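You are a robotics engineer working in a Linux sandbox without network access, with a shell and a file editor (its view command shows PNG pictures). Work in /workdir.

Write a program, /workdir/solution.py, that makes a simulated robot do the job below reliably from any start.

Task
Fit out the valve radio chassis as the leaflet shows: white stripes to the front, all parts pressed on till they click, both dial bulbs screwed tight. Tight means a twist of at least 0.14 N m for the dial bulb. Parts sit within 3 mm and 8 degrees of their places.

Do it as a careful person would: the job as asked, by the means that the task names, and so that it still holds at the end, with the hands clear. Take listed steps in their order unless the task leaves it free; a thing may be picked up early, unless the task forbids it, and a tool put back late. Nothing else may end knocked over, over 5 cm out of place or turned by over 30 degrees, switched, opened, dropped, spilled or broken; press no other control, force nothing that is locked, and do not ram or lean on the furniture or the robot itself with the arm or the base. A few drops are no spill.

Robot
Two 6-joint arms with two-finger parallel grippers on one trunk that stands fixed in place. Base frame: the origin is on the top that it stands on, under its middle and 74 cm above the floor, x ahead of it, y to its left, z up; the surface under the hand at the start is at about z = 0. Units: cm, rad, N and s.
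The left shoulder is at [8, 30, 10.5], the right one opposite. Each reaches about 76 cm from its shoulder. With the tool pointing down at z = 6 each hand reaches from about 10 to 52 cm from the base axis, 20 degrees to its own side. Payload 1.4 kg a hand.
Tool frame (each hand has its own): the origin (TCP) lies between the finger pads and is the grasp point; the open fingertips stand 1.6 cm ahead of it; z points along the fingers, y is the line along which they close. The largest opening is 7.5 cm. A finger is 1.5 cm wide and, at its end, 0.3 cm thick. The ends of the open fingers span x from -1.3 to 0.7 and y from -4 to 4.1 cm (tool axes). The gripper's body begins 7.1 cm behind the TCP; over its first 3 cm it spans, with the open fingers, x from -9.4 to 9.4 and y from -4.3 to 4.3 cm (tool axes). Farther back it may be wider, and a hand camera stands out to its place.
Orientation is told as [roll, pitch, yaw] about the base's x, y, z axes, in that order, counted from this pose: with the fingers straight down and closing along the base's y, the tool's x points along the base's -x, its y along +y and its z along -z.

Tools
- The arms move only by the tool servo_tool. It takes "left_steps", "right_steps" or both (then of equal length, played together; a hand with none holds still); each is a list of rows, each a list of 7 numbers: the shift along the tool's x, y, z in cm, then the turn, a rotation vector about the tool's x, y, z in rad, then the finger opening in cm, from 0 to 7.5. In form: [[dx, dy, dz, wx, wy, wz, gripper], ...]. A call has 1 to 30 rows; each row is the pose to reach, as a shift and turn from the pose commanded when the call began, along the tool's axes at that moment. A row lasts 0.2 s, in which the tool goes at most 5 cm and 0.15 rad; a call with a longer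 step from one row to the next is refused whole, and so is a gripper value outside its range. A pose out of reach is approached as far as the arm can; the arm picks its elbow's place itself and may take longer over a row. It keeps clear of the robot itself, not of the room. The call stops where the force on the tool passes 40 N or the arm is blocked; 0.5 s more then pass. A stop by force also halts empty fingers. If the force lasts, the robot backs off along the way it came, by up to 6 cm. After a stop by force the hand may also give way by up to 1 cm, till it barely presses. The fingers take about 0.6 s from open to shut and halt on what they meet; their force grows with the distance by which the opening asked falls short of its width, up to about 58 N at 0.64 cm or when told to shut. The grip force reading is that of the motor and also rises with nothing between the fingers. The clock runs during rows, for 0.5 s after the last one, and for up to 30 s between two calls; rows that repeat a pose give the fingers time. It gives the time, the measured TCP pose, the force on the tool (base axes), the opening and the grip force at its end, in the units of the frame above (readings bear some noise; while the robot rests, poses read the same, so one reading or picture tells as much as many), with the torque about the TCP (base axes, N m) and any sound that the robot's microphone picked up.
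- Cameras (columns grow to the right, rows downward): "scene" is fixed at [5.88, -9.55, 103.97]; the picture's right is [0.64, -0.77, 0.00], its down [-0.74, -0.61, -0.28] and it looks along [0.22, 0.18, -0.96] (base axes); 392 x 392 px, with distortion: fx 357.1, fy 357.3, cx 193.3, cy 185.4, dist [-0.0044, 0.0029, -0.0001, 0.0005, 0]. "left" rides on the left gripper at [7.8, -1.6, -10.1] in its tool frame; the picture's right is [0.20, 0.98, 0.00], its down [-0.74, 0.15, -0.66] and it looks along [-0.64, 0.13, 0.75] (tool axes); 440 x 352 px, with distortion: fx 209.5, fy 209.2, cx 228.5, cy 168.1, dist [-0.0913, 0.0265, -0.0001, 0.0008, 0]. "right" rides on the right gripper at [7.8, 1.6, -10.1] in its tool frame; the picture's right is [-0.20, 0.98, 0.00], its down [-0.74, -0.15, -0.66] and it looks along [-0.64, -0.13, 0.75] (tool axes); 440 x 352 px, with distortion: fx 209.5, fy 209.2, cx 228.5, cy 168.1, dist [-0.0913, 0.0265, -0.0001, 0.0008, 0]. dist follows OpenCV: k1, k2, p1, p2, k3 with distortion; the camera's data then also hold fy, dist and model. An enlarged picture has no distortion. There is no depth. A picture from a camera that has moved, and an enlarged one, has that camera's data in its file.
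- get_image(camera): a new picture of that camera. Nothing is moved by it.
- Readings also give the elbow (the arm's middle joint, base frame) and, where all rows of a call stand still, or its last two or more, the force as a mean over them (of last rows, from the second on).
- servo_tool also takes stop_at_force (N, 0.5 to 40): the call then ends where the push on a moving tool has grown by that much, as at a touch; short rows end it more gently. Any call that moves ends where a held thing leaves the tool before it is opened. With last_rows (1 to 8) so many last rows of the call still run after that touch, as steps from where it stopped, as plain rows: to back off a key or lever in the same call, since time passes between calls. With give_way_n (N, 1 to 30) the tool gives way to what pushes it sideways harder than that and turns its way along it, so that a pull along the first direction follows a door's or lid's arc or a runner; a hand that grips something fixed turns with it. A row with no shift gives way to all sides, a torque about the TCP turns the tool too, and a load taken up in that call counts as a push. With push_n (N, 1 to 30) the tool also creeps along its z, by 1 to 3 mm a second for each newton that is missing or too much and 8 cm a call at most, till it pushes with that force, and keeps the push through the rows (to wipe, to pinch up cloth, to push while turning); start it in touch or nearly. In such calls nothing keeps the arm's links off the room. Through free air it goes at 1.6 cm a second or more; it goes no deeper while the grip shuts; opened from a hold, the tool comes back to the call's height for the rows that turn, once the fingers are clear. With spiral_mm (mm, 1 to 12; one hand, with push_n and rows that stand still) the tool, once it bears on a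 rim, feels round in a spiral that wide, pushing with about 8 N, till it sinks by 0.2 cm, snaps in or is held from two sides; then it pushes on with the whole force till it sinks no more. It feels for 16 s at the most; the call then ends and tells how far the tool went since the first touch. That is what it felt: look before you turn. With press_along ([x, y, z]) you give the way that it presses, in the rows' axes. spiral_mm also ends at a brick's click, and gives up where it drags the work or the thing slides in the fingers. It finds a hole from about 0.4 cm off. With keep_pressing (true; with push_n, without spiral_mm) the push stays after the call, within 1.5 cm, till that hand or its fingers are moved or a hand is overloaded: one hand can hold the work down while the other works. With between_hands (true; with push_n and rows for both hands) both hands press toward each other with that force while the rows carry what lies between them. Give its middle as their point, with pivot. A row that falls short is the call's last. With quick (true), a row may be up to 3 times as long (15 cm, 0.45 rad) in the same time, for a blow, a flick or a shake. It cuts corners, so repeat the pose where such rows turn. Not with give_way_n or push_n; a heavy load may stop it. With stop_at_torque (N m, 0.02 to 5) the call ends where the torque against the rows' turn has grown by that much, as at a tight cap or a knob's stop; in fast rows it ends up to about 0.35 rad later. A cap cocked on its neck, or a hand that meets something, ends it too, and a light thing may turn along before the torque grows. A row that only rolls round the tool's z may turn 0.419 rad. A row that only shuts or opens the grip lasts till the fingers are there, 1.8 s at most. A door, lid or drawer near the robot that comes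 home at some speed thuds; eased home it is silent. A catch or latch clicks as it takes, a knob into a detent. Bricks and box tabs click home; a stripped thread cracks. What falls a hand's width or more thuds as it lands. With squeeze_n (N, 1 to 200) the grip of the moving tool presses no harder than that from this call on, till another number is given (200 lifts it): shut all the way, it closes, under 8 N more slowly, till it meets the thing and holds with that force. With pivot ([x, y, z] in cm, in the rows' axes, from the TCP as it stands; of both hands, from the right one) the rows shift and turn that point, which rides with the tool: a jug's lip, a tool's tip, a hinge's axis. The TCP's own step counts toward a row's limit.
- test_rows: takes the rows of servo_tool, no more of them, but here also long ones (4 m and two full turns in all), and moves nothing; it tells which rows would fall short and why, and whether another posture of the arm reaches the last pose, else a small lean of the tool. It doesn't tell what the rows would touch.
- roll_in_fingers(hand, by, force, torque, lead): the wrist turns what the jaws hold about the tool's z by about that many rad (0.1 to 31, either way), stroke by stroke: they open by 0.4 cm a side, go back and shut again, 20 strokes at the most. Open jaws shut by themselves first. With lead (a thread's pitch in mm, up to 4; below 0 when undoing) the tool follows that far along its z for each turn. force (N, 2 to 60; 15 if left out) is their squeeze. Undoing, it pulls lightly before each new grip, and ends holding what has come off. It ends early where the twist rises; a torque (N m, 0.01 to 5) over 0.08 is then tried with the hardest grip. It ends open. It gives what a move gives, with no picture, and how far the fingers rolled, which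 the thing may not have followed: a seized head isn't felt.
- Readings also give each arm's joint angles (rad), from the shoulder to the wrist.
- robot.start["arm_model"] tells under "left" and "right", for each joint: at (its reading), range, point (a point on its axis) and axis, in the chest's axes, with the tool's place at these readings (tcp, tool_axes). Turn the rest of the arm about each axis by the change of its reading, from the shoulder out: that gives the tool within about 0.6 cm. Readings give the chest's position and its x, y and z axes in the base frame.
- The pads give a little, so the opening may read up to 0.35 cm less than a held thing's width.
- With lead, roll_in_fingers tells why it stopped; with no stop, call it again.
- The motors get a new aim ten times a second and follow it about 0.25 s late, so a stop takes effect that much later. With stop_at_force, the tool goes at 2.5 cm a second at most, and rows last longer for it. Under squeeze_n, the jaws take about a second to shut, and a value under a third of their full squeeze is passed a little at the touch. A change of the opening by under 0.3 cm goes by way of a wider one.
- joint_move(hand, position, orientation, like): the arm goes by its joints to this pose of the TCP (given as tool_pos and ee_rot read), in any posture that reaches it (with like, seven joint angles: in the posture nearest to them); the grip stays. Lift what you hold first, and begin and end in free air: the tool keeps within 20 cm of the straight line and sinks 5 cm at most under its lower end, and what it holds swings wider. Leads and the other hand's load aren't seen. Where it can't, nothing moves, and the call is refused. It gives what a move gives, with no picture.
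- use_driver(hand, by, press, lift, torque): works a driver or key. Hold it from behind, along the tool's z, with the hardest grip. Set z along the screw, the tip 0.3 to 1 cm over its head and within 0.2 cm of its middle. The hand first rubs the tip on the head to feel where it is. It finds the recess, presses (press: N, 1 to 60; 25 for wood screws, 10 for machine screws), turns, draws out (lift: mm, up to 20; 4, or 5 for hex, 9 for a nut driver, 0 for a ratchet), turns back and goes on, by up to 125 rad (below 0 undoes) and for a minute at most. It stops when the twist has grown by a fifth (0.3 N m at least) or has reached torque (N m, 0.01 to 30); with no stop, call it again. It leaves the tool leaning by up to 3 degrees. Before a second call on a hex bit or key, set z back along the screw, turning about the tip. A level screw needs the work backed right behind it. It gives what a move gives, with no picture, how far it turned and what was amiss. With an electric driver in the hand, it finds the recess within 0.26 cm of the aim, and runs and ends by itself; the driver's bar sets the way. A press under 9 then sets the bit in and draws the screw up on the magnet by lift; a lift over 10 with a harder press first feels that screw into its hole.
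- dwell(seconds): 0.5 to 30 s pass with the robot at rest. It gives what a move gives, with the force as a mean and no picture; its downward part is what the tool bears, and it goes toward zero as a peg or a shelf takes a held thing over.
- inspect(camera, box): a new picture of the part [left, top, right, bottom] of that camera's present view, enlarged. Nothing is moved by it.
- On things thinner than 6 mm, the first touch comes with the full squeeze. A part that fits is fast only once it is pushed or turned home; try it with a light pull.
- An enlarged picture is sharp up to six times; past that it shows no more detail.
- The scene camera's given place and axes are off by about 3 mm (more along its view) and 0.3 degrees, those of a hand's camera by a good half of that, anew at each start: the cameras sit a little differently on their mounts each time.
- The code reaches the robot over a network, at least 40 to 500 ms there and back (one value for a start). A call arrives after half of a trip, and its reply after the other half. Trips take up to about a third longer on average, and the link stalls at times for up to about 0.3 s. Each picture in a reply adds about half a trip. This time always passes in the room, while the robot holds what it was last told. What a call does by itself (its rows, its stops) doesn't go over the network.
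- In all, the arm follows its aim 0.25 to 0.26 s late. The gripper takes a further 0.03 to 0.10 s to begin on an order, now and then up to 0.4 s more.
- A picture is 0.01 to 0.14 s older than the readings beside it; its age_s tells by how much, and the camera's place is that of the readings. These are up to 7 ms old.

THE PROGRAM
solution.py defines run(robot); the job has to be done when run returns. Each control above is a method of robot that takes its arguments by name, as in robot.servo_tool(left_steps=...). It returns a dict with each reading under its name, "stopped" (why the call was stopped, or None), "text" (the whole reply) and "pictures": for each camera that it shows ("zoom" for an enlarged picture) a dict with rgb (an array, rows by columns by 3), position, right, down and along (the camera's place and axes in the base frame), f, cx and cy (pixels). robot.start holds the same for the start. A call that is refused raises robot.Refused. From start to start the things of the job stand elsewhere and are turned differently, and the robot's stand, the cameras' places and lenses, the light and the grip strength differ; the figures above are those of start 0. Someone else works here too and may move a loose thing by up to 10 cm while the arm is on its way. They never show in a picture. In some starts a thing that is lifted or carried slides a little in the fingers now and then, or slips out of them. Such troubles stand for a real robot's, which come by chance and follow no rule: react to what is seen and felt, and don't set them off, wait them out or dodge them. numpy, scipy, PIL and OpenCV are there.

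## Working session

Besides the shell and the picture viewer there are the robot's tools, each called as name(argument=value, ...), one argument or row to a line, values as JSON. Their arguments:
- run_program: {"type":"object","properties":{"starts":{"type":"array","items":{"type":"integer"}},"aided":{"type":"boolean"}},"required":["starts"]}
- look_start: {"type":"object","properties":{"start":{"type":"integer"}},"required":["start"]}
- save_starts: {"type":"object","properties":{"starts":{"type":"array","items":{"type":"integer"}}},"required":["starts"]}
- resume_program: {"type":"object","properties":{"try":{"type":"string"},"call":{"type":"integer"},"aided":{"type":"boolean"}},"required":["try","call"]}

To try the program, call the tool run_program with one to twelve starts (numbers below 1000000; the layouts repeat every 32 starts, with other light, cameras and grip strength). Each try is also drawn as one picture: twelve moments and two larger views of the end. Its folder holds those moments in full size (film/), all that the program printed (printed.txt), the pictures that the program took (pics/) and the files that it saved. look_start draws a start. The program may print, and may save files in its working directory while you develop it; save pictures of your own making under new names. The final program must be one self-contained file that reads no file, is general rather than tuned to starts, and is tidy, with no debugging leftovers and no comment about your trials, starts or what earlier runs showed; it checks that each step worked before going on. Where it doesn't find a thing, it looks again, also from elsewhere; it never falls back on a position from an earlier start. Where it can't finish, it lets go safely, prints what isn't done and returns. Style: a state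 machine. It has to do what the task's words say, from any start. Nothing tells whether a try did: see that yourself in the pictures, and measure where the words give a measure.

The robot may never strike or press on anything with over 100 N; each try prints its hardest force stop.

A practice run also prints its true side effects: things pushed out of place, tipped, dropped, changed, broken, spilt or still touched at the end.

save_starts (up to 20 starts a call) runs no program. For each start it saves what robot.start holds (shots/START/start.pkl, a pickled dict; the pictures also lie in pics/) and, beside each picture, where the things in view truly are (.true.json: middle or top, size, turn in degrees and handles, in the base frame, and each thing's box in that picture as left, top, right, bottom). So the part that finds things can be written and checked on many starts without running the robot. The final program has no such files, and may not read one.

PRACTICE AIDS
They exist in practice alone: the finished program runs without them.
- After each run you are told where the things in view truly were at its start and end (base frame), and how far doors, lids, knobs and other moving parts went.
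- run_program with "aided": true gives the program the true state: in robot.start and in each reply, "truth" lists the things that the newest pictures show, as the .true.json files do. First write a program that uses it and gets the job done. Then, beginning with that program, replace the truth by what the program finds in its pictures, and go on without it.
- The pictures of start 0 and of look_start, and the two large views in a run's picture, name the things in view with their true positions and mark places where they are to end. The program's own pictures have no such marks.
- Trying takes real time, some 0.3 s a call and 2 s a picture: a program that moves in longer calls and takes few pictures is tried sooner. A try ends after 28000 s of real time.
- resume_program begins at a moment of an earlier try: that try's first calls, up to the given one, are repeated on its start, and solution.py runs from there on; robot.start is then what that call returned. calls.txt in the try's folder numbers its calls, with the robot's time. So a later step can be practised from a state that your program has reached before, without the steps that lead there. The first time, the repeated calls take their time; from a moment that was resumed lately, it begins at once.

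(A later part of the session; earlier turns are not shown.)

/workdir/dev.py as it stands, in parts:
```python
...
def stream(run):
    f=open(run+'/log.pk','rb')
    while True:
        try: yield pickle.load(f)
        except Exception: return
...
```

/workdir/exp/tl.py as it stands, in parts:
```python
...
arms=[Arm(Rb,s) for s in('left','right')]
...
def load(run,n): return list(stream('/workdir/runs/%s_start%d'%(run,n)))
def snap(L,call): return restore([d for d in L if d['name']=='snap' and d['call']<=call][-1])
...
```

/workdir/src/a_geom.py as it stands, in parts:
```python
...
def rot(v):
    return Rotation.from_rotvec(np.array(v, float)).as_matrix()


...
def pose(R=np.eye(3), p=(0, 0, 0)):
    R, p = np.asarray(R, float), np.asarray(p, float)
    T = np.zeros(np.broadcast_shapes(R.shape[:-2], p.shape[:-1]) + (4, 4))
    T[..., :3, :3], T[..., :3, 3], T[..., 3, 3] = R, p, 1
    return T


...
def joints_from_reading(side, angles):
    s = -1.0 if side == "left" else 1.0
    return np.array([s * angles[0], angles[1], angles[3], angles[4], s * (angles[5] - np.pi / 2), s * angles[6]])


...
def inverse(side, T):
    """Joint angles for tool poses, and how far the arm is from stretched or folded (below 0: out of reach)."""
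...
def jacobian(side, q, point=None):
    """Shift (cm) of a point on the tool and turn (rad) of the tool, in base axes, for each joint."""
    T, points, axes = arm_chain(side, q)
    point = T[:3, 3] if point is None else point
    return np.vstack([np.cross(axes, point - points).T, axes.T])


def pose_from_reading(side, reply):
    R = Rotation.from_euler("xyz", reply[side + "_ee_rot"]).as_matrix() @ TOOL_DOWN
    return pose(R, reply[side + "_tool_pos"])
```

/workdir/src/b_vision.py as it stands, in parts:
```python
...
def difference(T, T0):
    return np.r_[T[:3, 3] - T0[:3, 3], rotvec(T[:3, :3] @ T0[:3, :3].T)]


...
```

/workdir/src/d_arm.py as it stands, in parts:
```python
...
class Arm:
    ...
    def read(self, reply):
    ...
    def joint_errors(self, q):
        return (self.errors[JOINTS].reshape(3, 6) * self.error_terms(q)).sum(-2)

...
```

```bash
cd /workdir && grep -n "FOREARM_BEND" src/a_geom.py | head -2; cat > exp/t118.py <<'E'
exec(open('/workdir/exp/tl.py').read())
import sys
low=[]
for p in sorted(glob.glob('runs/029_*')+glob.glob('runs/026_*')):
    prev=None
    for d in stream('/workdir/'+p):
        if d['name']!='call': continue
        if d['what']=='servo_tool' and prev and d['state'] not in('press','screw'):
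            side=[s for s in('left','right') if s+'_steps' in d['kw']][0]; r=d['r']; row=np.array(d['kw'][side+'_steps'])[-1]
            T=pose_from_reading(side,prev['r'])@pose(rot(row[3:6]),row[:3]); e=difference(pose_from_reading(side,r),T)
            q=joints_from_reading(side,r[side+'_joint angles']); a=inverse(side,T)[0]
            if np.linalg.norm(e[:3])>2.5 and np.linalg.norm(row[:3])<12: print(p[5:],d['call'],d['state'],'q',q.round(2),'aim',a.round(2),e.round(2),'F',np.linalg.norm(r[side+'_force']).round())
            elif q[2]<0.6: low.append((p[5:],d['call'],d['state'],q.round(2)))
        prev=d
from collections import Counter
print(Counter((a,c) for a,b,c,q in low))
for l in low[::12]: print(l)
E
python exp/t118.py
```

```text
75:SHOULDER_OUT, SHOULDER_Z, UPPER_ARM, FOREARM, FOREARM_BEND = 2.0, 10.5, 26.4, 25.224, 0.2402
99:    wrist = elbow + FOREARM * in_plane(pitch[..., 1:2] - FOREARM_BEND)
026_start22 377 release q [-0.19 -0.01  2.14  1.39  0.03 -0.14] aim [-0.19 -0.03  2.1   1.58  0.06 -0.13] [ 2.78 -0.24 -3.23 -0.   -0.15 -0.  ] F 2.0
026_start22 438 release q [ 0.94  0.36  1.63  1.3  -0.25  0.89] aim [ 0.93  0.32  1.57  1.41 -0.33  0.89] [ 1.24  0.15 -3.44 -0.03 -0.07  0.02] F 1.0
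026_start22 500 insert q [1.04 0.21 1.84 0.06 0.01 0.01] aim [1.04 0.25 1.85 0.09 0.01 0.01] [ 0.41  0.72  3.13  0.08 -0.04  0.  ] F 4.0
026_start22 504 release q [1.04 0.22 1.87 0.02 0.01 0.01] aim [ 1.05  0.13  1.85 -0.19 -0.    0.01] [-0.92 -2.1  -9.3  -0.27  0.15 -0.01] F 3.0
026_start22 571 release q [ 0.09  0.23  1.89  1.31  0.62 -1.12] aim [ 0.1   0.19  1.84  1.42  0.81 -1.09] [-0.06  1.4  -4.83  0.18  0.   -0.05] F 1.0
026_start22 609 release q [ 1.03  0.35  1.48  1.08 -0.3  -1.05] aim [ 1.04  0.28  1.44  1.05 -0.31 -1.05] [-0.73 -1.46 -4.17 -0.13  0.07 -0.  ] F 2.0
026_start22 671 recover q [ 2.06 -0.36  1.39  0.98 -0.3  -0.01] aim [ 2.05 -0.18  1.    1.26 -0.31 -0.01] [-0.31  0.21 -3.05  0.07  0.03  0.  ] F 2.0
026_start22 673 recover q [ 2.06 -0.36  1.39  0.98 -0.3  -0.01] aim [ 2.06 -0.26  1.14  1.11 -0.29 -0.01] [ 0.14 -0.09 -3.43 -0.02 -0.   -0.  ] F 2.0
026_start22 675 recover q [ 2.06 -0.36  1.38  0.98 -0.3  -0.01] aim [ 2.06 -0.25  1.11  1.13 -0.3  -0.01] [ 0.04 -0.02 -3.69 -0.01 -0.   -0.  ] F 2.0
026_start22 698 recover q [ 2.13 -0.27  1.19  1.17 -0.4  -0.88] aim [ 2.13 -0.1   0.81  1.38 -0.4  -0.89] [ 0.06 -0.09 -3.8  -0.   -0.   -0.  ] F 2.0
026_start22 713 recover q [ 2.47 -0.05  1.32  1.02  0.44 -1.09] aim [ 2.47  0.06  1.02  1.2   0.44 -1.09] [-0.03 -0.   -4.17 -0.01 -0.01  0.  ] F 1.0
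026_start22 715 recover q [ 2.47 -0.06  1.34  1.01  0.44 -1.09] aim [ 2.47  0.05  1.04  1.21  0.44 -1.09] [-0.01 -0.04 -4.    0.   -0.   -0.  ] F 3.0
026_start22 717 recover q [ 2.47 -0.06  1.36  1.01  0.44 -1.09] aim [ 2.47  0.07  1.03  1.25  0.44 -1.09] [ 0.05  0.   -3.38  0.03  0.04 -0.  ] F 2.0
026_start22 719 recover q [ 2.47 -0.1   1.42  0.96  0.44 -1.09] aim [ 2.47  0.09  1.02  1.28  0.44 -1.09] [ 0.31 -0.29 -2.97  0.07  0.08  0.  ] F 2.0
026_start22 721 recover q [ 2.47 -0.14  1.5   0.91  0.44 -1.09] aim [ 2.47  0.03  1.13  1.21  0.44 -1.09] [ 0.17 -0.2  -3.18  0.06  0.08 -0.  ] F 2.0
026_start22 723 recover q [ 2.47 -0.19  1.58  0.85  0.44 -1.09] aim [ 2.47  0.04  1.17  1.16  0.44 -1.08] [ 1.43 -1.11 -2.74  0.08  0.1   0.  ] F 2.0
026_start22 727 recover q [ 2.48 -0.28  1.73  0.75  0.45 -1.08] aim [ 2.47 -0.17  1.45  1.06  0.44 -1.08] [-0.95  0.69 -2.66  0.08  0.11  0.  ] F 2.0
026_start26 376 release q [ 1.04 -0.46  2.44  0.77  0.6   0.92] aim [ 1.06 -0.5   2.39  0.67  0.71  0.9 ] [-2.8  -1.99 -4.   -0.1   0.18  0.03] F 2.0
026_start26 439 release q [-0.9  -0.61  2.5   0.8  -0.55 -0.76] aim [-0.92 -0.64  2.44  0.71 -0.65 -0.75] [-2.98  1.58 -4.09  0.08  0.19 -0.03] F 1.0
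026_start26 500 release q [ 0.56  0.18  2.02  1.03  0.74 -1.51] aim [ 0.57  0.15  1.97  1.1   0.93 -1.49] [-1.18  0.38 -5.24  0.13  0.14 -0.02] F 2.0
026_start26 632 release q [ 0.38 -0.3   2.3   0.4   0.25  0.26] aim [ 0.38 -0.35  2.25  0.26  0.28  0.25] [-3.41 -0.88 -5.62 -0.06  0.23  0.01] F 2.0
026_start26 716 release q [ 0.17 -0.07  2.    1.05  0.01  0.14] aim [ 0.17 -0.11  1.95  1.05 -0.    0.14] [-1.31 -0.33 -2.21 -0.02  0.09 -0.  ] F 3.0
026_start26 891 release q [-0.16  0.11  1.69  1.18 -0.31 -0.9 ] aim [-0.16  0.05  1.64  1.16 -0.34 -0.89] [-1.3  -0.12 -3.08 -0.01  0.12  0.01] F 1.0
026_start28 363 release q [-0.18 -0.06  2.16  1.38  0.06 -0.17] aim [-0.17 -0.07  2.13  1.56  0.09 -0.16] [ 2.65 -0.12 -2.95  0.   -0.14 -0.01] F 1.0
026_start28 430 release q [ 0.9   0.4   1.61  1.36 -0.28  0.92] aim [ 0.89  0.36  1.55  1.49 -0.38  0.91] [ 1.55 -0.01 -3.77 -0.04 -0.1   0.02] F 1.0
026_start28 490 insert q [ 1.01  0.23  1.83  0.12 -0.03  0.02] aim [ 1.01  0.27  1.85  0.14 -0.04  0.02] [ 0.54  0.9   3.15  0.07 -0.05 -0.  ] F 4.0
026_start28 494 release q [ 1.    0.25  1.85  0.08 -0.04  0.02] aim [ 1.01  0.16  1.83 -0.11 -0.03  0.01] [-1.47 -2.33 -9.06 -0.25  0.17 -0.  ] F 2.0
026_start28 596 release q [-0.8   0.19  1.74  1.19  0.   -1.59] aim [-0.79  0.13  1.7   1.18  0.07 -1.59] [-0.46  1.54 -3.4   0.13  0.04 -0.  ] F 1.0
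026_start28 636 release q [ 1.15  0.72  0.98  1.1  -0.07 -0.1 ] aim [ 1.15  0.64  0.97  1.04 -0.07 -0.11] [-0.6  -1.46 -4.44 -0.14  0.06 -0.  ] F 4.0
026_start28 739 release q [-0.7   0.33  1.39  1.29 -0.11 -0.72] aim [-0.7   0.27  1.34  1.29 -0.09 -0.72] [-0.45  0.69 -3.3   0.08  0.08  0.  ] F 1.0
026_start28 935 release q [-0.92  0.32  1.44  1.37  0.02 -1.96] aim [-0.92  0.27  1.4   1.35  0.05 -1.97] [-0.15  1.18 -3.19  0.11  0.03 -0.  ] F 3.0
026_start28 972 release q [-0.66  0.05  1.76  1.32  0.02 -1.44] aim [-0.66  0.    1.71  1.33  0.08 -1.44] [-0.16  1.15 -2.85  0.1   0.03 -0.  ] F 2.0
026_start30 403 release q [-0.16  0.08  2.03  1.31  0.04 -0.16] aim [-0.15  0.06  2.    1.48  0.04 -0.17] [ 2.67 -0.47 -2.68 -0.02 -0.12 -0.  ] F 1.0
026_start30 469 release q [ 1.37  0.05  2.01  0.96  0.3  -1.78] aim [ 1.38  0.    1.97  0.92  0.38 -1.79] [-1.19 -1.72 -3.62 -0.11  0.11 -0.  ] F 0.0
026_start30 534 insert q [ 0.92  0.32  1.7   0.11 -0.12 -0.04] aim [ 0.93  0.36  1.72  0.14 -0.12 -0.04] [ 0.52  0.67  3.34  0.07 -0.05  0.  ] F 4.0
026_start30 538 release q [ 0.93  0.33  1.73  0.08 -0.12 -0.04] aim [ 0.93  0.23  1.73 -0.16 -0.14 -0.03] [ -1.2   -1.89 -10.04  -0.28   0.19  -0.01] F 2.0
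026_start30 604 release q [-0.51 -0.42  2.43  0.19 -0.41 -0.34] aim [-0.53 -0.47  2.39  0.02 -0.45 -0.33] [-2.48  1.29 -6.48  0.1   0.23 -0.01] F 2.0
026_start30 711 release q [-0.97  0.29  1.62  1.18 -0.01  1.62] aim [-0.98  0.23  1.58  1.19 -0.08  1.63] [-1.12  0.22 -3.55  0.04  0.11  0.01] F 0.0
026_start30 821 release q [-0.57  0.04  1.9   0.97  0.   -0.04] aim [-0.57 -0.    1.86  0.98 -0.01 -0.04] [-0.78  0.31 -2.39  0.03  0.07  0.  ] F 3.0
026_start30 924 release q [-0.64  0.44  1.24  1.26 -0.1  -0.65] aim [-0.64  0.37  1.22  1.26 -0.1  -0.65] [-0.13  0.04 -3.49  0.06  0.08  0.01] F 3.0
026_start30 1127 release q [-0.84  0.41  1.33  1.34 -0.01 -1.9 ] aim [-0.84  0.35  1.3   1.33  0.01 -1.91] [-0.13  0.67 -3.06  0.09  0.05 -0.  ] F 2.0
026_start30 1166 release q [-0.59  0.18  1.63  1.28  0.   -1.37] aim [-0.58  0.12  1.59  1.31  0.04 -1.37] [ 0.11  0.58 -2.95  0.07  0.04  0.  ] F 3.0
026_start32 380 release q [-0.14  0.13  1.97  1.38  0.04 -0.18] aim [-0.14  0.12  1.93  1.57  0.06 -0.17] [ 2.55 -0.1  -3.15  0.   -0.13 -0.  ] F 2.0
026_start32 422 release q [1.44 0.03 2.29 0.52 1.24 1.14] aim [ 1.48  0.03  2.57 -1.28  1.54 -0.2 ] [-1.23 -0.84 -8.53 -0.15  0.33  0.06] F 1.0
026_start32 522 release q [1.26 0.02 2.1  0.77 0.76 1.11] aim [ 1.28 -0.05  2.05  0.7   0.89  1.11] [-1.92 -1.89 -4.75 -0.13  0.16  0.03] F 2.0
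026_start32 609 release q [-0.97  0.4   1.78  1.16 -0.91  1.25] aim [-0.99  0.36  1.73  1.24 -1.12  1.22] [-0.85  0.42 -5.92 -0.09  0.2   0.04] F 2.0
026_start32 698 release q [ 0.18  0.37  1.94  1.1   0.93 -1.31] aim [ 0.19  0.33  1.92  1.14  1.09 -1.29] [-0.84  0.31 -4.2   0.15  0.05 -0.05] F 2.0
026_start32 736 release q [-0.74  0.45  1.4   1.27 -0.01 -0.78] aim [-0.74  0.4   1.37  1.3   0.02 -0.78] [ 0.07  0.32 -2.48  0.05  0.03  0.  ] F 3.0
026_start32 913 release q [ 0.02 -0.09  2.05  1.18 -0.01 -1.59] aim [ 0.03 -0.12  2.    1.19  0.06 -1.6 ] [-1.35  0.89 -2.55  0.06  0.09 -0.01] F 2.0
026_start32 947 release q [-0.62  0.5   1.15  1.36 -0.11 -0.66] aim [-0.63  0.44  1.09  1.37 -0.1  -0.67] [-0.41  0.51 -3.8   0.07  0.09  0.  ] F 2.0
026_start32 1141 release q [-0.92  0.52  1.14  1.29 -0.03 -0.15] aim [-0.92  0.46  1.11  1.28 -0.03 -0.15] [-0.38  0.49 -2.91  0.07  0.06  0.  ] F 4.0
026_start32 1181 release q [-0.57  0.21  1.6   1.34  0.01 -1.38] aim [-0.56  0.15  1.55  1.34  0.06 -1.38] [-0.19  0.93 -3.18  0.1   0.05 -0.  ] F 2.0
026_start33 349 release q [ 0.22  0.17  1.92  1.37 -0.06  0.27] aim [ 0.22  0.15  1.88  1.55 -0.08  0.27] [ 2.65  0.21 -3.14  0.01 -0.12  0.01] F 1.0
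026_start33 407 release q [-1.38 -0.27  2.38  0.69 -0.87 -1.17] aim [-1.4  -0.31  2.35  0.61 -0.98 -1.15] [-1.52  1.82 -3.59  0.12  0.13 -0.02] F 2.0
026_start33 514 release q [-0.03 -0.45  2.45  0.2   0.03  0.03] aim [-0.03 -0.5   2.4   0.02  0.03  0.02] [-3.35  0.11 -7.12  0.01  0.27 -0.  ] F 4.0
026_start33 592 release q [-0.03 -0.11  2.06  1.18  0.03 -1.78] aim [-0.02 -0.16  2.01  1.17  0.1  -1.78] [-1.43  0.87 -2.73  0.07  0.1  -0.01] F 1.0
026_start33 629 release q [ 0.35 -0.31  2.25  0.74  0.35  0.61] aim [ 0.36 -0.37  2.2   0.64  0.39  0.61] [-3.21 -0.6  -4.17 -0.03  0.2   0.01] F 3.0
026_start33 669 release q [-0.39  0.28  1.46  1.25 -0.06 -0.56] aim [-0.39  0.22  1.42  1.25 -0.05 -0.57] [-0.54  0.48 -3.09  0.05  0.09  0.  ] F 2.0
026_start33 703 release q [0.03 0.22 1.57 1.33 0.01 1.41] aim [ 0.02  0.17  1.53  1.34 -0.03  1.41] [-0.58 -0.53 -3.08 -0.05  0.09  0.01] F 1.0
026_start33 859 release q [-0.61  0.12  1.69  1.31  0.05 -1.85] aim [-0.6   0.08  1.66  1.29  0.1  -1.85] [-0.4   1.05 -2.55  0.09  0.05 -0.  ] F 4.0
026_start34 378 release q [1.58 0.07 2.25 0.76 1.25 1.52] aim [ 1.63  0.37  2.5  -2.42  1.54 -0.97] [-0.87 -1.95 -7.9  -0.14  0.34 -0.02] F 4.0
026_start34 466 release q [-0.07  0.09  2.    1.37  0.03 -0.09] aim [-0.07  0.08  1.96  1.55  0.04 -0.09] [ 2.8  -0.04 -3.03  0.01 -0.13 -0.  ] F 1.0
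026_start34 528 release q [ 0.34 -0.44  2.46  0.12 -0.16 -0.13] aim [ 0.34 -0.5   2.42 -0.07 -0.18 -0.12] [-2.53 -1.29 -7.48 -0.11  0.26 -0.01] F 1.0
026_start34 566 release q [ 0.98  0.42  1.68  1.18  0.74 -1.35] aim [ 1.    0.38  1.63  1.24  0.93 -1.35] [-1.11 -0.04 -5.63  0.07  0.19 -0.04] F 1.0
026_start34 635 release q [0.52 0.02 1.91 1.07 0.14 1.01] aim [ 0.51 -0.04  1.87  1.06  0.12  1.01] [-0.98 -0.72 -2.54 -0.07  0.08  0.  ] F 2.0
026_start34 672 release q [ 0.71  0.25  1.66  1.18 -0.02  1.7 ] aim [ 0.71  0.19  1.62  1.16 -0.08  1.7 ] [-0.36 -1.53 -3.75 -0.13  0.05 -0.  ] F 2.0
026_start34 715 release q [ 0.08  0.04  1.75  1.14 -0.5  -1.24] aim [ 0.06 -0.02  1.72  1.09 -0.57 -1.24] [-1.39 -0.85 -3.39 -0.07  0.13 -0.01] F 3.0
026_start34 756 release q [ 0.69  0.52  1.12  1.29 -0.    0.12] aim [ 0.69  0.47  1.1   1.29 -0.01  0.12] [-0.09 -0.32 -2.76 -0.06  0.06 -0.  ] F 5.0
026_start34 924 release q [-0.27 -0.22  2.01  1.18 -0.51 -1.31] aim [-0.28 -0.26  1.96  1.15 -0.57 -1.3 ] [-1.73 -0.42 -2.63 -0.03  0.12 -0.  ] F 2.0
026_start34 1000 release q [ 0.72  0.02  1.71  1.03 -0.01 -0.04] aim [ 0.72 -0.04  1.67  0.97 -0.01 -0.04] [-1.31 -1.25 -3.57 -0.11  0.12 -0.  ] F 2.0
026_start35 423 release q [-0.14  0.26  1.94  1.44  0.06 -0.05] aim [-0.13  0.25  1.89  1.8   0.09 -0.04] [ 4.42 -0.35 -6.92 -0.01 -0.29 -0.01] F 2.0
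026_start35 522 release q [ 1.42  0.06  1.97  1.    0.3  -1.69] aim [ 1.44  0.    1.92  0.97  0.44 -1.71] [-1.54 -1.47 -4.48 -0.1   0.15 -0.01] F 2.0
026_start35 561 release q [-1.03  0.41  1.82  1.18 -0.91  1.25] aim [-1.05  0.38  1.77  1.27 -1.13  1.22] [-0.96  0.65 -5.77 -0.09  0.19  0.06] F 2.0
026_start35 658 release q [ 1.33  0.94  0.89  0.96  0.87 -1.9 ] aim [ 1.35  0.83  0.92  0.83  1.03 -1.94] [ 0.08  0.09 -8.1  -0.14  0.19  0.03] F 3.0
026_start35 697 release q [1.04 0.36 1.48 0.99 0.26 0.79] aim [1.05 0.28 1.45 0.92 0.3  0.79] [-1.18 -1.61 -4.62 -0.13  0.12 -0.  ] F 6.0
026_start35 733 release q [-0.43 -0.08  2.03  1.16  0.   -1.92] aim [-0.43 -0.12  2.    1.14  0.05 -1.92] [-1.    1.31 -2.3   0.08  0.07  0.  ] F 2.0
026_start35 879 release q [-0.56  0.35  1.4   1.38  0.03 -1.81] aim [-0.55  0.28  1.34  1.36  0.09 -1.82] [-0.63  1.37 -4.17  0.12  0.08 -0.01] F 2.0
026_start35 1074 release q [-0.85  0.37  1.38  1.35  0.02 -1.83] aim [-0.84  0.32  1.35  1.33  0.07 -1.83] [-0.19  1.12 -3.23  0.11  0.04 -0.  ] F 2.0
026_start36 373 release q [-0.35  0.14  2.06  1.42  0.21 -0.34] aim [-0.34  0.12  2.04  1.58  0.24 -0.33] [ 2.21 -0.3  -3.06 -0.01 -0.13 -0.02] F 2.0
026_start36 439 release q [ 0.84  0.22  1.81  1.3  -0.23  0.81] aim [ 0.83  0.19  1.76  1.4  -0.31  0.8 ] [ 1.3  -0.15 -3.08 -0.04 -0.08  0.02] F 3.0
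026_start36 509 inspect q [-1.37  0.55  0.63  1.4   0.14  1.98] aim [-1.36  0.89  0.37  1.44 -0.08  0.54] [-2.59 -0.33 11.11 -0.02 -0.55 -1.37] F 2.0
026_start36 511 recover q [-1.37  0.55  0.63  1.4   0.14  1.98] aim [-1.37  0.43  0.72  1.27  0.14  1.98] [-0.06 -0.07 -4.14  0.15  0.03 -0.  ] F 1.0
026_start36 513 recover q [-1.37  0.55  0.59  1.42  0.14  1.98] aim [-1.37  0.45  0.7   1.29  0.14  1.98] [-0.09  0.15 -3.03  0.12  0.02 -0.  ] F 2.0
026_start36 515 recover q [-1.37  0.55  0.59  1.42  0.14  1.98] aim [-1.37  0.46  0.61  1.34  0.14  1.98] [ 0.01 -0.27 -4.72  0.15  0.03 -0.  ] F 3.0
026_start36 517 recover q [-1.37  0.55  0.59  1.42  0.14  1.98] aim [-1.37  0.45  0.64  1.32  0.14  1.98] [-0.02 -0.22 -4.5   0.15  0.03 -0.  ] F 2.0
026_start36 519 recover q [-1.37  0.55  0.59  1.42  0.14  1.98] aim [-1.37  0.44  0.68  1.3   0.14  1.98] [-0.06 -0.09 -4.04  0.14  0.03 -0.  ] F 2.0
026_start36 521 recover q [-1.37  0.55  0.59  1.43  0.14  1.98] aim [-1.37  0.46  0.66  1.32  0.14  1.98] [-0.16  0.05 -3.71  0.13  0.03 -0.  ] F 1.0
026_start36 523 recover q [-1.37  0.58  0.52  1.47  0.14  1.98] aim [-1.37  0.47  0.62  1.34  0.14  1.98] [ 0.   -0.12 -3.68  0.13  0.03 -0.  ] F 4.0
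026_start36 525 recover q [-1.37  0.62  0.43  1.53  0.14  1.98] aim [-1.37  0.45  0.67  1.3   0.14  1.98] [-0.09  0.16 -3.98  0.17  0.03 -0.  ] F 3.0
026_start36 527 recover q [-1.37  0.6   0.52  1.48  0.14  1.98] aim [-1.37  0.46  0.65  1.33  0.14  1.98] [ 0.06 -0.33 -4.8   0.17  0.03 -0.  ] F 4.0
026_start36 529 recover q [-1.37  0.62  0.5   1.52  0.14  1.98] aim [-1.37  0.52  0.62  1.37  0.14  1.98] [-0.22  0.58 -2.95  0.13  0.03 -0.  ] F 1.0
026_start36 531 recover q [-1.37  0.49  0.74  1.34  0.14  1.98] aim [-1.37  0.47  0.7   1.34  0.14  1.98] [-0.02 -0.26 -2.59  0.06  0.01 -0.  ] F 1.0
026_start37 613 release q [ 1.34  0.04  1.99  1.    0.24 -1.76] aim [ 1.38 -0.03  1.95  0.95  0.41 -1.78] [-1.59 -2.   -5.44 -0.14  0.2  -0.02] F 4.0
026_start37 686 release q [-1.47  0.22  1.91  0.93 -0.52  1.7 ] aim [-1.49  0.16  1.87  0.9  -0.7   1.72] [-1.41  1.41 -5.64  0.11  0.19  0.01] F 1.0
026_start37 751 release q [-0.94  0.36  1.78  1.13 -0.73  1.37] aim [-0.95  0.32  1.75  1.16 -0.87  1.37] [-0.99 -0.23 -4.16 -0.05  0.14  0.02] F 4.0
026_start37 812 release q [ 0.1   0.41  1.7   1.31  0.67 -1.12] aim [ 0.12  0.37  1.65  1.43  0.85 -1.09] [-0.16  1.08 -5.26  0.18  0.01 -0.05] F 3.0
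026_start37 851 release q [-0.9   0.46  1.38  1.28  0.02  0.68] aim [-0.9   0.41  1.33  1.33 -0.01  0.68] [-0.31 -0.29 -3.32  0.03  0.06 -0.  ] F 2.0
026_start37 920 release q [-0.56  0.07  1.87  1.01  0.02 -0.  ] aim [-0.56  0.02  1.82  1.02  0.02 -0.  ] [-0.89  0.63 -2.57  0.05  0.07 -0.  ] F 2.0
026_start37 999 release q [-0.62  0.46  1.21  1.29 -0.09 -0.63] aim [-0.62  0.38  1.18  1.28 -0.07 -0.63] [-0.35  0.61 -3.8   0.09  0.09  0.  ] F 2.0
026_start37 1036 release q [-0.26  0.25  1.55  1.35  0.02  1.04] aim [-0.27  0.2   1.5   1.4  -0.03  1.04] [-0.09 -0.58 -2.84 -0.03  0.06  0.  ] F 2.0
< truncated lines 103-148 >
...2.66  0.05  0.12 -0.01] F 2.0
029_start41 882 release q [-0.16 -0.22  2.16  0.88  0.02  0.1 ] aim [-0.16 -0.26  2.11  0.83  0.03  0.11] [-2.42  0.58 -2.96  0.03  0.14  0.01] F 3.0
029_start41 924 release q [-0.66  0.37  1.36  1.17 -0.22 -0.64] aim [-0.66  0.31  1.34  1.13 -0.22 -0.64] [-0.89  0.7  -3.05  0.07  0.1   0.  ] F 2.0
029_start41 1149 release q [-0.92  0.39  1.35  1.12 -0.13 -0.36] aim [-0.91  0.31  1.31  1.06 -0.13 -0.35] [-1.1   1.33 -4.46  0.13  0.1   0.  ] F 3.0
029_start41 1187 release q [-0.69  0.22  1.56  1.22  0.02  0.1 ] aim [-0.69  0.17  1.51  1.24  0.02  0.1 ] [-0.43  0.5  -2.89  0.06  0.06 -0.  ] F 1.0
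029_start42 456 release q [ 1.16 -0.42  2.42  0.72  0.75  1.02] aim [ 1.18 -0.45  2.38  0.64  0.83  1.01] [-1.69 -1.92 -3.57 -0.11  0.13  0.01] F 2.0
029_start42 535 release q [-0.93 -0.7   2.53  0.8  -0.51 -0.81] aim [-0.95 -0.74  2.47  0.67 -0.58 -0.8 ] [-2.74  2.3  -4.48  0.13  0.18 -0.02] F 4.0
029_start42 604 release q [ 0.6   0.19  2.03  0.99  0.77 -1.48] aim [ 0.61  0.14  2.    0.99  0.92 -1.49] [-1.19  0.14 -4.32  0.08  0.14 -0.02] F 3.0
029_start42 673 release q [ 0.76  0.16  2.05  0.89  0.77 -1.62] aim [ 0.79  0.11  2.01  0.86  0.98 -1.64] [-1.47 -0.35 -5.81  0.07  0.23 -0.01] F 1.0
029_start42 746 release q [ 0.39 -0.05  2.01  1.14 -0.   -1.45] aim [ 0.4  -0.1   1.97  1.14  0.06 -1.44] [-1.48  0.1  -2.58  0.02  0.11 -0.01] F 1.0
029_start42 790 release q [ 0.83 -0.14  2.17  0.67  0.69  0.94] aim [ 0.84 -0.2   2.13  0.55  0.78  0.92] [-2.64 -1.48 -4.99 -0.09  0.2   0.02] F 1.0
029_start42 838 release q [-0.13  0.05  1.74  1.07 -0.25 -0.9 ] aim [-0.13 -0.03  1.7   0.99 -0.26 -0.88] [-2.4   0.22 -4.36  0.01  0.2   0.01] F 2.0
029_start42 876 release q [ 0.33  0.3   1.48  1.34 -0.01  1.62] aim [ 0.33  0.24  1.44  1.33 -0.07  1.63] [-0.56 -1.14 -3.74 -0.1   0.09  0.  ] F 1.0
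029_start42 1127 release q [ 0.24  0.04  1.78  1.3  -0.01  1.26] aim [ 0.24 -0.01  1.73  1.31 -0.07  1.26] [-0.56 -0.93 -2.73 -0.08  0.07  0.  ] F 2.0
029_start44 534 release q [ 0.03  0.17  1.95  1.42 -0.02  0.06] aim [ 0.03  0.15  1.93  1.57 -0.03  0.05] [ 2.32 -0.09 -2.71 -0.01 -0.11  0.  ] F 2.0
029_start44 612 release q [-1.34  0.01  2.19  0.7  -0.94 -1.17] aim [-1.36 -0.05  2.14  0.65 -1.09 -1.15] [-1.8   1.41 -4.9   0.1   0.17 -0.02] F 1.0
029_start44 679 insert q [ 0.97  0.51  1.42  0.26 -0.08 -0.06] aim [ 0.97  0.54  1.44  0.27 -0.08 -0.06] [ 0.36  0.71  2.77  0.06 -0.04  0.  ] F 3.0
029_start44 763 release q [-0.27 -0.39  2.44  0.22 -0.23 -0.14] aim [-0.27 -0.43  2.4   0.06 -0.25 -0.13] [-3.46  0.55 -6.13  0.05  0.24 -0.01] F 3.0
029_start44 806 release q [-0.58  0.33  1.58  1.3  -0.01 -1.06] aim [-0.57  0.28  1.53  1.36  0.04 -1.06] [ 0.53  0.53 -3.06  0.07  0.    0.  ] F 4.0
029_start44 963 release q [-0.54  0.27  1.5   1.13 -0.19 -0.49] aim [-0.54  0.2   1.45  1.11 -0.2  -0.49] [-1.15  0.6  -3.8   0.07  0.12  0.  ] F 1.0
029_start44 1178 release q [-0.8   0.42  1.3   1.32 -0.06 -0.23] aim [-0.8   0.36  1.25  1.36 -0.05 -0.22] [ 0.08  0.12 -3.33  0.06  0.05  0.  ] F 3.0
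029_start45 515 release q [ 1.44  0.1   2.06  0.9   0.53 -1.75] aim [ 1.46  0.05  2.01  0.87  0.71 -1.78] [-1.57 -1.43 -5.32 -0.09  0.2  -0.01] F 1.0
029_start45 590 release q [-0.9   0.37  1.76  1.14 -0.75  1.36] aim [-0.92  0.32  1.71  1.2  -0.94  1.34] [-1.12  0.02 -5.87 -0.08  0.19  0.03] F 1.0
029_start45 670 release q [ 0.94  0.58  1.36  0.24 -0.28 -0.25] aim [ 0.94  0.46  1.38  0.02 -0.3  -0.25] [ -0.79  -1.65 -10.32  -0.26   0.17  -0.02] F 2.0
029_start45 701 grip q [ 0.25  0.81  1.13  0.35  0.06 -0.  ] aim [ 0.25  0.77  1.12  0.36  0.05 -0.  ] [-0.32 -0.07 -2.72 -0.01  0.05 -0.  ] F 2.0
029_start45 742 release q [ 0.78  0.26  1.78  0.61 -0.65 -0.93] aim [ 0.77  0.19  1.75  0.52 -0.72 -0.92] [-1.21 -2.11 -5.04 -0.17  0.1  -0.02] F 3.0
029_start45 787 release q [-0.53 -0.08  2.04  0.85  0.01 -0.05] aim [-0.53 -0.14  1.99  0.78  0.01 -0.05] [-2.52  1.36 -3.48  0.08  0.15 -0.  ] F 1.0
029_start45 826 release q [-0.06 -0.1   2.04  1.12  0.37  1.19] aim [-0.06 -0.15  1.99  1.1   0.4   1.19] [-1.68  0.56 -2.53  0.03  0.11  0.  ] F 1.0
029_start45 866 release q [-0.65  0.34  1.38  1.14 -0.18 -0.68] aim [-0.65  0.26  1.36  1.08 -0.19 -0.67] [-1.49  0.98 -4.37  0.1   0.15  0.01] F 4.0
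029_start45 1092 release q [-0.89  0.55  1.09  1.36  0.02 -0.16] aim [-0.89  0.49  1.06  1.36  0.02 -0.16] [-0.18  0.39 -2.8   0.07  0.05  0.  ] F 3.0
029_start45 1135 release q [-0.68  0.21  1.57  1.22  0.04  0.06] aim [-0.68  0.15  1.51  1.22  0.04  0.06] [-0.61  0.58 -3.08  0.07  0.08  0.  ] F 1.0
029_start46 450 release q [1.6  0.06 2.05 0.97 0.98 1.64] aim [1.61 0.01 2.03 0.94 1.1  1.61] [-1.22 -1.2  -3.44 -0.08  0.12 -0.01] F 3.0
029_start46 694 release q [ 1.02  0.16  1.98  1.09  0.77 -1.26] aim [ 1.04  0.12  1.95  1.09  0.93 -1.27] [-1.05 -0.33 -3.94  0.03  0.16 -0.03] F 3.0
029_start46 856 release q [ 0.01 -0.33  2.18  1.16 -0.52 -1.58] aim [ 0.01 -0.37  2.14  1.14 -0.58 -1.59] [-1.25 -0.97 -2.48 -0.07  0.1  -0.01] F 3.0
029_start46 866 approach q [-0.55  0.89  0.59  1.23  0.09  1.75] aim [-0.55  0.88  0.6   1.46  0.08  1.76] [ 4.46 -2.68  1.93 -0.13 -0.19  0.02] F 10.0
029_start46 869 grip q [-0.56  0.89  0.59  1.23  0.07  1.7 ] aim [-0.56  0.89  0.58  1.39  0.06  1.69] [ 3.   -1.99  1.48 -0.09 -0.13 -0.01] F 6.0
029_start46 875 recover q [-0.56  0.94  0.57  1.19  0.06  1.69] aim [-0.57  0.92  0.6   0.98  0.07  1.68] [-3.44  2.19 -2.9   0.12  0.17 -0.  ] F 7.0
029_start46 878 recover q [-0.56  0.87  0.61  1.16  0.06  1.69] aim [-0.57  0.87  0.47  1.28  0.06  1.69] [ 0.81 -0.52 -3.68  0.01  0.02 -0.  ] F 7.0
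029_start46 883 recover q [-0.56  0.85  0.61  1.17  0.06  1.69] aim [-0.57  0.85  0.49  1.24  0.06  1.69] [ 0.28  0.04 -3.22  0.02  0.04  0.  ] F 24.0
029_start46 897 approach q [-0.46  0.89  0.55  1.2   0.2   0.44] aim [-0.47  0.92  0.57  1.25  0.2   0.44] [ 1.46 -0.19  2.61 -0.05 -0.09  0.02] F 7.0
029_start46 910 grip q [-0.33  0.93  0.62  1.17  0.2  -1.78] aim [-0.33  0.95  0.48  1.44  0.2  -1.79] [ 3.69 -1.12 -0.94 -0.05 -0.15 -0.01] F 28.0
029_start46 936 inspect q [-0.42  0.74  0.46  1.16  0.25  1.23] aim [-0.41  0.78  0.37  1.44  0.25  1.23] [ 4.12 -2.35  2.97 -0.09 -0.22 -0.01] F 15.0
029_start46 1055 grip q [-0.28  0.92  0.6   1.22  0.4  -1.68] aim [-0.28  0.97  0.53  1.46  0.39 -1.69] [ 3.66 -1.12  1.8  -0.07 -0.21 -0.01] F 10.0
029_start46 1058 grip q [-0.28  0.92  0.69  1.27  0.39 -1.69] aim [-0.28  0.91  0.7   1.1   0.39 -1.69] [-3.    0.89 -1.83  0.05  0.17  0.  ] F 5.0
029_start46 1181 release q [ 0.15 -0.28  2.05  0.85 -0.36 -0.83] aim [ 0.13 -0.36  2.01  0.71 -0.43 -0.8 ] [-2.84 -1.26 -5.66 -0.1   0.24 -0.01] F 2.0
029_start46 1228 release q [0.67 0.32 1.44 1.25 0.02 1.67] aim [ 0.66  0.26  1.42  1.23 -0.03  1.68] [-0.19 -0.94 -3.17 -0.1   0.05  0.  ] F 2.0
029_start46 1370 release q [-0.14 -0.38  2.09  1.17 -0.29 -1.16] aim [-0.14 -0.43  2.04  1.11 -0.33 -1.14] [-2.25 -0.22 -3.05 -0.02  0.16  0.01] F 5.0
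029_start46 1455 release q [ 0.68 -0.    1.81  1.21  0.03  1.69] aim [ 0.67 -0.05  1.77  1.2  -0.02  1.69] [-0.29 -1.03 -2.49 -0.09  0.04  0.  ] F 1.0
029_start47 621 insert q [-1.34  0.68  1.47  0.85 -0.68  1.93] aim [-1.34  0.72  1.48  0.84 -0.67  1.93] [ 0.28 -0.42  2.53 -0.04 -0.03 -0.  ] F 2.0
029_start47 701 release q [ 0.02 -0.08  2.21  1.42 -0.06  0.07] aim [ 0.03 -0.08  2.18  1.62 -0.08  0.07] [ 3.13 -0.32 -3.37 -0.01 -0.17  0.  ] F 1.0
029_start47 828 release q [ 1.06  0.49  1.43  1.32 -0.27  1.09] aim [ 1.05  0.45  1.37  1.42 -0.37  1.09] [ 1.28 -0.01 -4.05 -0.05 -0.08  0.02] F 1.0
029_start47 895 release q [ 0.1   0.04  2.14  1.12  0.72 -1.38] aim [ 0.11  0.02  2.1   1.18  0.87 -1.36] [-0.5   0.96 -3.58  0.15  0.03 -0.02] F 2.0
029_start47 1582 release q [-0.95  0.23  1.55  1.24 -0.11 -0.36] aim [-0.95  0.18  1.5   1.25 -0.1  -0.36] [-0.15  0.74 -2.97  0.08  0.05  0.  ] F 3.0
029_start48 491 release q [-0.15  0.17  2.06  1.44  0.05 -0.07] aim [-0.15  0.15  2.03  1.68  0.06 -0.06] [ 3.19 -0.43 -4.55 -0.02 -0.2  -0.  ] F 3.0
029_start48 559 release q [ 0.96  0.36  1.64  1.28 -0.25  0.94] aim [ 0.95  0.32  1.58  1.36 -0.34  0.94] [ 1.14 -0.44 -3.54 -0.06 -0.06  0.01] F 3.0
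029_start48 627 release q [-0.08  0.31  1.92  1.16  0.8  -1.22] aim [-0.07  0.27  1.88  1.24  0.98 -1.2 ] [-0.51  1.06 -5.1   0.19  0.   -0.04] F 1.0
029_start48 700 insert q [ 0.99  0.51  1.39  0.3  -0.43 -0.33] aim [ 0.99  0.53  1.42  0.32 -0.42 -0.33] [ 0.53  0.88  2.41  0.06 -0.03  0.  ] F 4.0
029_start48 704 release q [ 0.99  0.52  1.42  0.26 -0.43 -0.33] aim [ 0.99  0.4   1.44  0.04 -0.47 -0.33] [-0.5  -1.72 -9.67 -0.27  0.15 -0.03] F 1.0
029_start48 749 release q [-0.93  0.21  1.72  1.02 -0.02 -0.07] aim [-0.93  0.14  1.68  1.02 -0.03 -0.06] [-0.69  0.79 -2.99  0.08  0.07  0.01] F 2.0
029_start48 790 release q [-0.6  -0.09  2.02  1.25 -0.19 -1.84] aim [-0.59 -0.13  1.97  1.25 -0.18 -1.84] [-1.02  0.74 -2.21  0.05  0.07 -0.  ] F 1.0
029_start48 1088 release q [-0.91  0.31  1.46  1.37  0.01 -1.9 ] aim [-0.91  0.25  1.43  1.35  0.04 -1.89] [-0.1   0.77 -2.92  0.1   0.04  0.  ] F 1.0
029_start50 809 release q [-0.32 -0.04  2.15  1.39  0.14 -0.29] aim [-0.32 -0.05  2.12  1.59  0.19 -0.28] [ 3.08 -0.25 -3.46 -0.   -0.17 -0.01] F 1.0
029_start50 878 release q [-0.04 -0.61  2.52  0.45 -0.64 -0.56] aim [-0.05 -0.65  2.47  0.27 -0.73 -0.53] [-2.93 -0.92 -6.23 -0.06  0.26 -0.05] F 3.0
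029_start50 920 release q [ 1.02  0.23  2.01  1.18  0.79 -1.22] aim [ 1.03  0.2   1.98  1.26  0.92 -1.21] [-0.71  0.25 -3.6   0.08  0.1  -0.03] F 3.0
029_start50 1042 release q [ 0.74  0.18  1.75  1.21 -0.01  0.48] aim [ 0.74  0.14  1.7   1.29 -0.05  0.48] [ 0.63 -0.01 -2.48 -0.04 -0.02  0.01] F 1.0
029_start50 1089 release q [-0.02 -0.19  1.96  1.11 -0.24 -0.77] aim [-0.02 -0.24  1.9   1.08 -0.27 -0.76] [-1.9  -0.21 -3.09 -0.02  0.14  0.01] F 2.0
029_start50 1131 release q [0.64 0.22 1.56 1.2  0.01 0.1 ] aim [ 0.64  0.17  1.5   1.23 -0.    0.1 ] [-0.15 -0.4  -2.85 -0.06  0.05 -0.  ] F 2.0
029_start66 455 release q [1.58 0.08 2.22 0.8  1.22 1.55] aim [1.6  0.01 2.21 0.69 1.45 1.46] [-1.23 -1.62 -5.76 -0.12  0.23 -0.01] F 2.0
029_start66 529 release q [-0.08  0.1   1.99  1.37  0.02 -0.11] aim [-0.08  0.07  1.96  1.54  0.02 -0.11] [ 2.61 -0.17 -2.82 -0.01 -0.12  0.  ] F 2.0
029_start66 601 release q [ 0.33 -0.45  2.47  0.12 -0.18 -0.14] aim [ 0.32 -0.51  2.43 -0.08 -0.2  -0.13] [-2.77 -1.34 -7.57 -0.12  0.27 -0.01] F 3.0
029_start66 641 release q [ 0.98  0.42  1.68  1.18  0.73 -1.36] aim [ 1.    0.37  1.63  1.22  0.92 -1.35] [-1.19 -0.32 -5.67  0.05  0.2  -0.04] F 2.0
029_start66 718 release q [0.53 0.02 1.9  1.09 0.14 1.01] aim [ 0.53 -0.04  1.86  1.06  0.13  1.01] [-1.29 -1.1  -2.75 -0.08  0.1   0.  ] F 3.0
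029_start66 761 release q [ 0.72  0.27  1.61  1.22 -0.01  1.73] aim [ 0.72  0.2   1.57  1.2  -0.06  1.73] [-0.62 -1.56 -3.86 -0.13  0.06  0.  ] F 4.0
029_start66 808 release q [ 0.08 -0.06  1.86  0.98 -0.45 -0.92] aim [ 0.06 -0.13  1.82  0.88 -0.51 -0.9 ] [-2.24 -0.92 -4.37 -0.08  0.19 -0.01] F 1.0
029_start66 854 release q [ 0.69  0.51  1.14  1.29 -0.    0.11] aim [ 0.69  0.45  1.11  1.27 -0.02  0.11] [-0.37 -0.7  -3.13 -0.08  0.07 -0.01] F 4.0
029_start66 1091 release q [-0.16 -0.2   1.97  1.2  -0.33 -1.2 ] aim [-0.16 -0.25  1.93  1.16 -0.37 -1.2 ] [-1.77 -0.28 -2.6  -0.02  0.13  0.  ] F 1.0
029_start66 1132 release q [ 0.39 -0.08  1.86  1.15 -0.07 -0.41] aim [ 0.39 -0.12  1.82  1.13 -0.08 -0.41] [-1.32 -0.65 -2.47 -0.05  0.1  -0.  ] F 1.0
029_start66 1174 release q [ 0.71  0.    1.8   0.96 -0.04 -0.1 ] aim [ 0.71 -0.05  1.77  0.9  -0.05 -0.09] [-1.43 -1.45 -2.95 -0.1   0.11  0.  ] F 1.0
Counter({('029_start46', 'inspect'): 12, ('026_start36', 'recover'): 9, ('029_start46', 'recover'): 8, ('029_start46', 'grip'): 8, ('026_start33', 'inspect'): 6, ('026_start35', 'grip'): 6, ('029_start42', 'grip'): 6, ('029_start47', 'search'): 6, ('029_start66', 'grip'): 6, ('026_start33', 'grip'): 5, ('026_start26', 'grip'): 4, ('026_start32', 'recover'): 4, ('029_start45', 'grip'): 4, ('029_start50', 'grip'): 4, ('026_start22', 'grip'): 3, ('026_start28', 'grip'): 3, ('026_start30', 'inspect'): 3, ('026_start32', 'grip'): 3, ('026_start35', 'approach'): 3, ('026_start39', 'grip'): 3, ('029_start22', 'grip'): 3, ('029_start26', 'grip'): 3, ('029_start46', 'search'): 3, ('026_start22', 'inspect'): 2, ('026_start26', 'survey'): 2, ('026_start28', 'inspect'): 2, ('026_start28', 'release'): 2, ('026_start34', 'survey'): 2, ('029_start22', 'inspect'): 2, ('029_start26', 'survey'): 2, ('029_start36',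 'inspect'): 2, ('029_start44', 'inspect'): 2, ('029_start45', 'inspect'): 2, ('029_start47', 'inspect'): 2, ('026_start26', 'calibrate'): 1, ('026_start26', 'inspect'): 1, ('026_start26', 'approach'): 1, ('026_start30', 'find_chassis'): 1, ('026_start30', 'recover'): 1, ('026_start32', 'approach'): 1, ('026_start32', 'inspect'): 1, ('026_start33', 'calibrate'): 1, ('026_start34', 'approach'): 1, ('026_start35', 'survey'): 1, ('026_start35', 'inspect'): 1, ('026_start36', 'inspect'): 1, ('026_start37', 'inspect'): 1, ('026_start38', 'calibrate'): 1, ('026_start38', 'survey'): 1, ('026_start39', 'inspect'): 1, ('026_start39', 'approach'): 1, ('029_start22', 'approach'): 1, ('029_start26', 'calibrate'): 1, ('029_start26', 'inspect'): 1, ('029_start41', 'approach'): 1, ('029_start42', 'calibrate'): 1, ('029_start42', 'survey'): 1, ('029_start44', 'calibrate'): 1, ('029_start45', 'survey'): 1, ('029_start46', 'calibrate'): 1, ('029_start46', 'approach'): 1, ('029_start48', 'search'): 1, ('029_start50', 'calibrate'): 1, ('029_start50', 'survey'): 1, ('029_start50', 'search'): 1, ('029_start50', 'approach'): 1, ('029_start50', 'inspect'): 1, ('029_start66', 'calibrate'): 1, ('029_start66', 'approach'): 1})
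('026_start22', 442, 'inspect', array([0.95, 0.91, 0.35, 1.25, 0.06, 1.12]))
('026_start26', 862, 'grip', array([0.7 , 0.82, 0.58, 1.49, 0.12, 0.47]))
('026_start30', 542, 'inspect', array([0.95, 0.93, 0.3 , 1.3 , 0.06, 1.13]))
('026_start33', 258, 'inspect', array([-0.98,  0.96,  0.39,  1.4 , -0.57,  0.82]))
('026_start34', 47, 'survey', array([ 0.14,  0.72,  0.59,  1.47, -0.81,  1.78]))
('026_start35', 669, 'grip', array([0.26, 0.94, 0.57, 1.21, 0.01, 0.02]))
('026_start38', 13, 'calibrate', array([ 1.04,  0.84,  0.33,  1.15, -0.5 ,  0.94]))
('029_start22', 863, 'inspect', array([-0.79,  0.93,  0.32,  1.34, -0.32, -1.82]))
('029_start42', 58, 'survey', array([ 0.35,  0.86,  0.44,  1.44, -0.08,  1.32]))
('029_start45', 748, 'inspect', array([ 0.66,  0.87,  0.51,  1.18, -0.25, -1.02]))
('029_start46', 732, 'recover', array([ 0.84,  0.93,  0.4 ,  1.08,  0.41, -1.7 ]))
('029_start46', 918, 'recover', array([-0.33,  0.95,  0.6 ,  1.17,  0.2 , -1.8 ]))
('029_start46', 1338, 'grip', array([1.09, 0.82, 0.57, 1.31, 0.17, 0.38]))
('029_start50', 57, 'survey', array([ 0.64,  0.74,  0.43,  1.47,  0.16, -0.75]))
('029_start66', 1057, 'approach', array([0.99, 0.83, 0.54, 1.32, 0.05, 0.15]))
```

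```bash
cd /workdir && cat > exp/t119.py <<'E'
exec(open('/workdir/exp/tl.py').read())
L=load('029',46); b=snap(L,900)
C={d['call']:d for d in L if d['name']=='call'}
for c in (866,867,869,870,873,897,906,907,908,910,911,915,917,936,1055):
    r=C[c]['r']; q=joints_from_reading('left',r['left_joint angles']); J=jacobian('left',q)
    W=np.r_[np.array(r['left_force'])/100,r['left_torque']]
    print(c,q.round(2),'tau',(J.T@W).round(2),'F',r['left_force'],r['left_torque'],'R',joints_from_reading('right',r['right_joint angles']).round(1))
print(arms[0].joint_errors(q),arms[0].errors.reshape(6,6))
Q=np.array([joints_from_reading('left',d['r']['left_joint angles']) for d in C.values()])
for a in np.arange(-1,2,0.25):
    k=(Q[:,0]>=a)&(Q[:,0]<a+.25)
    if k.any(): i=np.argmax(Q[k,3]); print(a,Q[k][i].round(2))
E
python exp/t119.py
```

```text
866 [-0.55  0.89  0.59  1.23  0.09  1.75] tau [ 0.6   2.5   2.49  1.6  -0.04 -0.42] F [-6.5, 4.6, -6.5] [-0.44, -0.71, 0.06] R [-0.4 -0.5  1.5  1.   0.   0. ]
867 [-0.55  0.89  0.59  1.22  0.08  1.74] tau [ 0.   -0.49 -0.42 -0.26 -0.07  0.08] F [0.6, -0.3, 0.9] [0.04, -0.04, -0.01] R [-0.4 -0.5  1.5  1.   0.   0. ]
869 [-0.56  0.89  0.59  1.23  0.07  1.7 ] tau [-0.06  1.48  1.42  0.85  0.13 -0.17] F [-4.0, 2.2, -4.0] [-0.31, -0.48, -0.05] R [-0.4 -0.5  1.5  1.   0.   0. ]
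870 [-0.56  0.9   0.58  1.25  0.07  1.7 ] tau [ 0.43 -0.48 -1.08 -1.36 -0.1   0.17] F [3.7, -1.2, 0.1] [-0.3, -0.43, 0.0] R [-0.4 -0.5  1.5  1.   0.   0. ]
873 [-0.57  0.94  0.57  1.2   0.06  1.69] tau [ 0.13  1.11  1.97  1.9   0.06 -0.48] F [-8.8, 5.1, -3.4] [-0.41, -0.55, 0.04] R [-0.4 -0.5  1.5  1.   0.   0. ]
897 [-0.46  0.89  0.55  1.2   0.2   0.44] tau [-0.08  1.33  1.71  1.52 -0.04 -0.11] F [-5.7, 2.8, -3.3] [-0.06, -0.2, 0.04] R [-0.4 -0.5  1.5  1.   0.   0. ]
906 [-0.34  0.88  0.62  1.23  0.19 -1.7 ] tau [-1.28  1.95  2.53  1.98  0.03  0.7 ] F [-10.0, 2.6, -5.6] [-0.19, -0.68, -0.04] R [-0.4 -0.5  1.5  1.   0.   0. ]
907 [-0.33  0.9   0.61  1.24  0.2  -1.73] tau [-0.31 -0.44 -0.53 -0.61  0.06  0.18] F [0.0, -0.5, -0.3] [-0.18, -0.58, -0.06] R [-0.4 -0.5  1.5  1.   0.   0. ]
908 [-0.33  0.89  0.59  1.2   0.2  -1.73] tau [-0.84  0.48  1.21  1.34  0.19  0.31] F [-6.4, 1.5, -1.7] [-0.05, -0.16, 0.02] R [-0.4 -0.5  1.5  1.   0.   0. ]
910 [-0.33  0.93  0.62  1.17  0.2  -1.78] tau [-2.24  6.04  7.14  5.48 -0.07  1.47] F [-23.7, 7.6, -13.4] [-0.3, -0.93, -0.06] R [-0.4 -0.5  1.5  1.   0.   0. ]
911 [-0.33  0.94  0.63  1.17  0.2  -1.79] tau [-2.5   6.09  7.42  5.82  0.02  1.49] F [-25.4, 7.9, -13.2] [-0.32, -0.91, -0.03] R [-0.4 -0.5  1.5  1.   0.   0. ]
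915 [-0.33  0.94  0.62  1.2   0.2  -1.79] tau [-0.48  1.16  1.44  1.18 -0.    0.25] F [-4.7, 1.4, -2.3] [-0.01, -0.06, 0.0] R [-0.4 -0.5  1.5  1.   0.   0. ]
917 [-0.33  0.9   0.61  1.16  0.2  -1.79] tau [-2.56  5.78  7.23  5.98  0.15  1.38] F [-24.5, 7.2, -13.1] [-0.16, -0.55, -0.02] R [-0.4 -0.5  1.5  1.   0.   0. ]
936 [-0.42  0.74  0.46  1.16  0.25  1.23] tau [-0.69  3.45  3.61  2.91  0.21 -0.47] F [-10.4, 3.3, -10.9] [-0.36, -0.78, 0.02] R [-0.4 -0.5  1.5  1.  -0.  -0. ]
1055 [-0.28  0.92  0.6   1.22  0.4  -1.68] tau [-1.49  1.58  1.84  1.23  0.05  0.72] F [-8.1, 1.2, -4.9] [-0.24, -0.71, -0.04] R [-0.4 -0.5  1.5  1.   0.   0. ]
[-0.004  0.025  0.039  0.135 -0.026  0.012] [[-0.002 -0.004  0.02   0.132 -0.026  0.012]
 [ 0.     0.017  0.018  0.025  0.027  0.   ]
 [-0.008 -0.018  0.009  0.004  0.008 -0.   ]
 [ 1.311  0.714 -0.707  0.008 -0.009 -0.004]
 [ 0.227  0.087 -0.115 -0.001 -0.    -0.001]
 [ 0.     0.     0.     0.    -0.     0.   ]]
-1.0 [-0.84  0.2   1.57  1.44 -0.53  1.57]
-0.75 [-0.66 -0.05  1.76  1.41  0.47 -1.56]
-0.5 [-0.32  0.36  1.25  1.37  0.36  1.44]
-0.25 [-0.02 -0.02  1.57  1.44 -0.01 -1.3 ]
0.0 [ 0.03 -0.26  1.89  1.43 -0.76  1.57]
0.25 [ 0.42 -0.44  2.14  1.32  0.03 -0.4 ]
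0.5 [ 0.73  0.22  1.43  1.46  0.09 -0.25]
0.75 [0.96 0.16 1.47 1.48 0.35 0.1 ]
1.0 [ 1.19  0.87  0.61  1.47  0.59 -1.73]
1.25 [ 1.44  0.72  0.8   1.48  0.01 -1.66]
1.5 [ 1.65 -0.05  1.48  1.33  0.17  0.69]
1.75 [ 1.89  0.14  1.46  1.46  0.8  -0.65]
```

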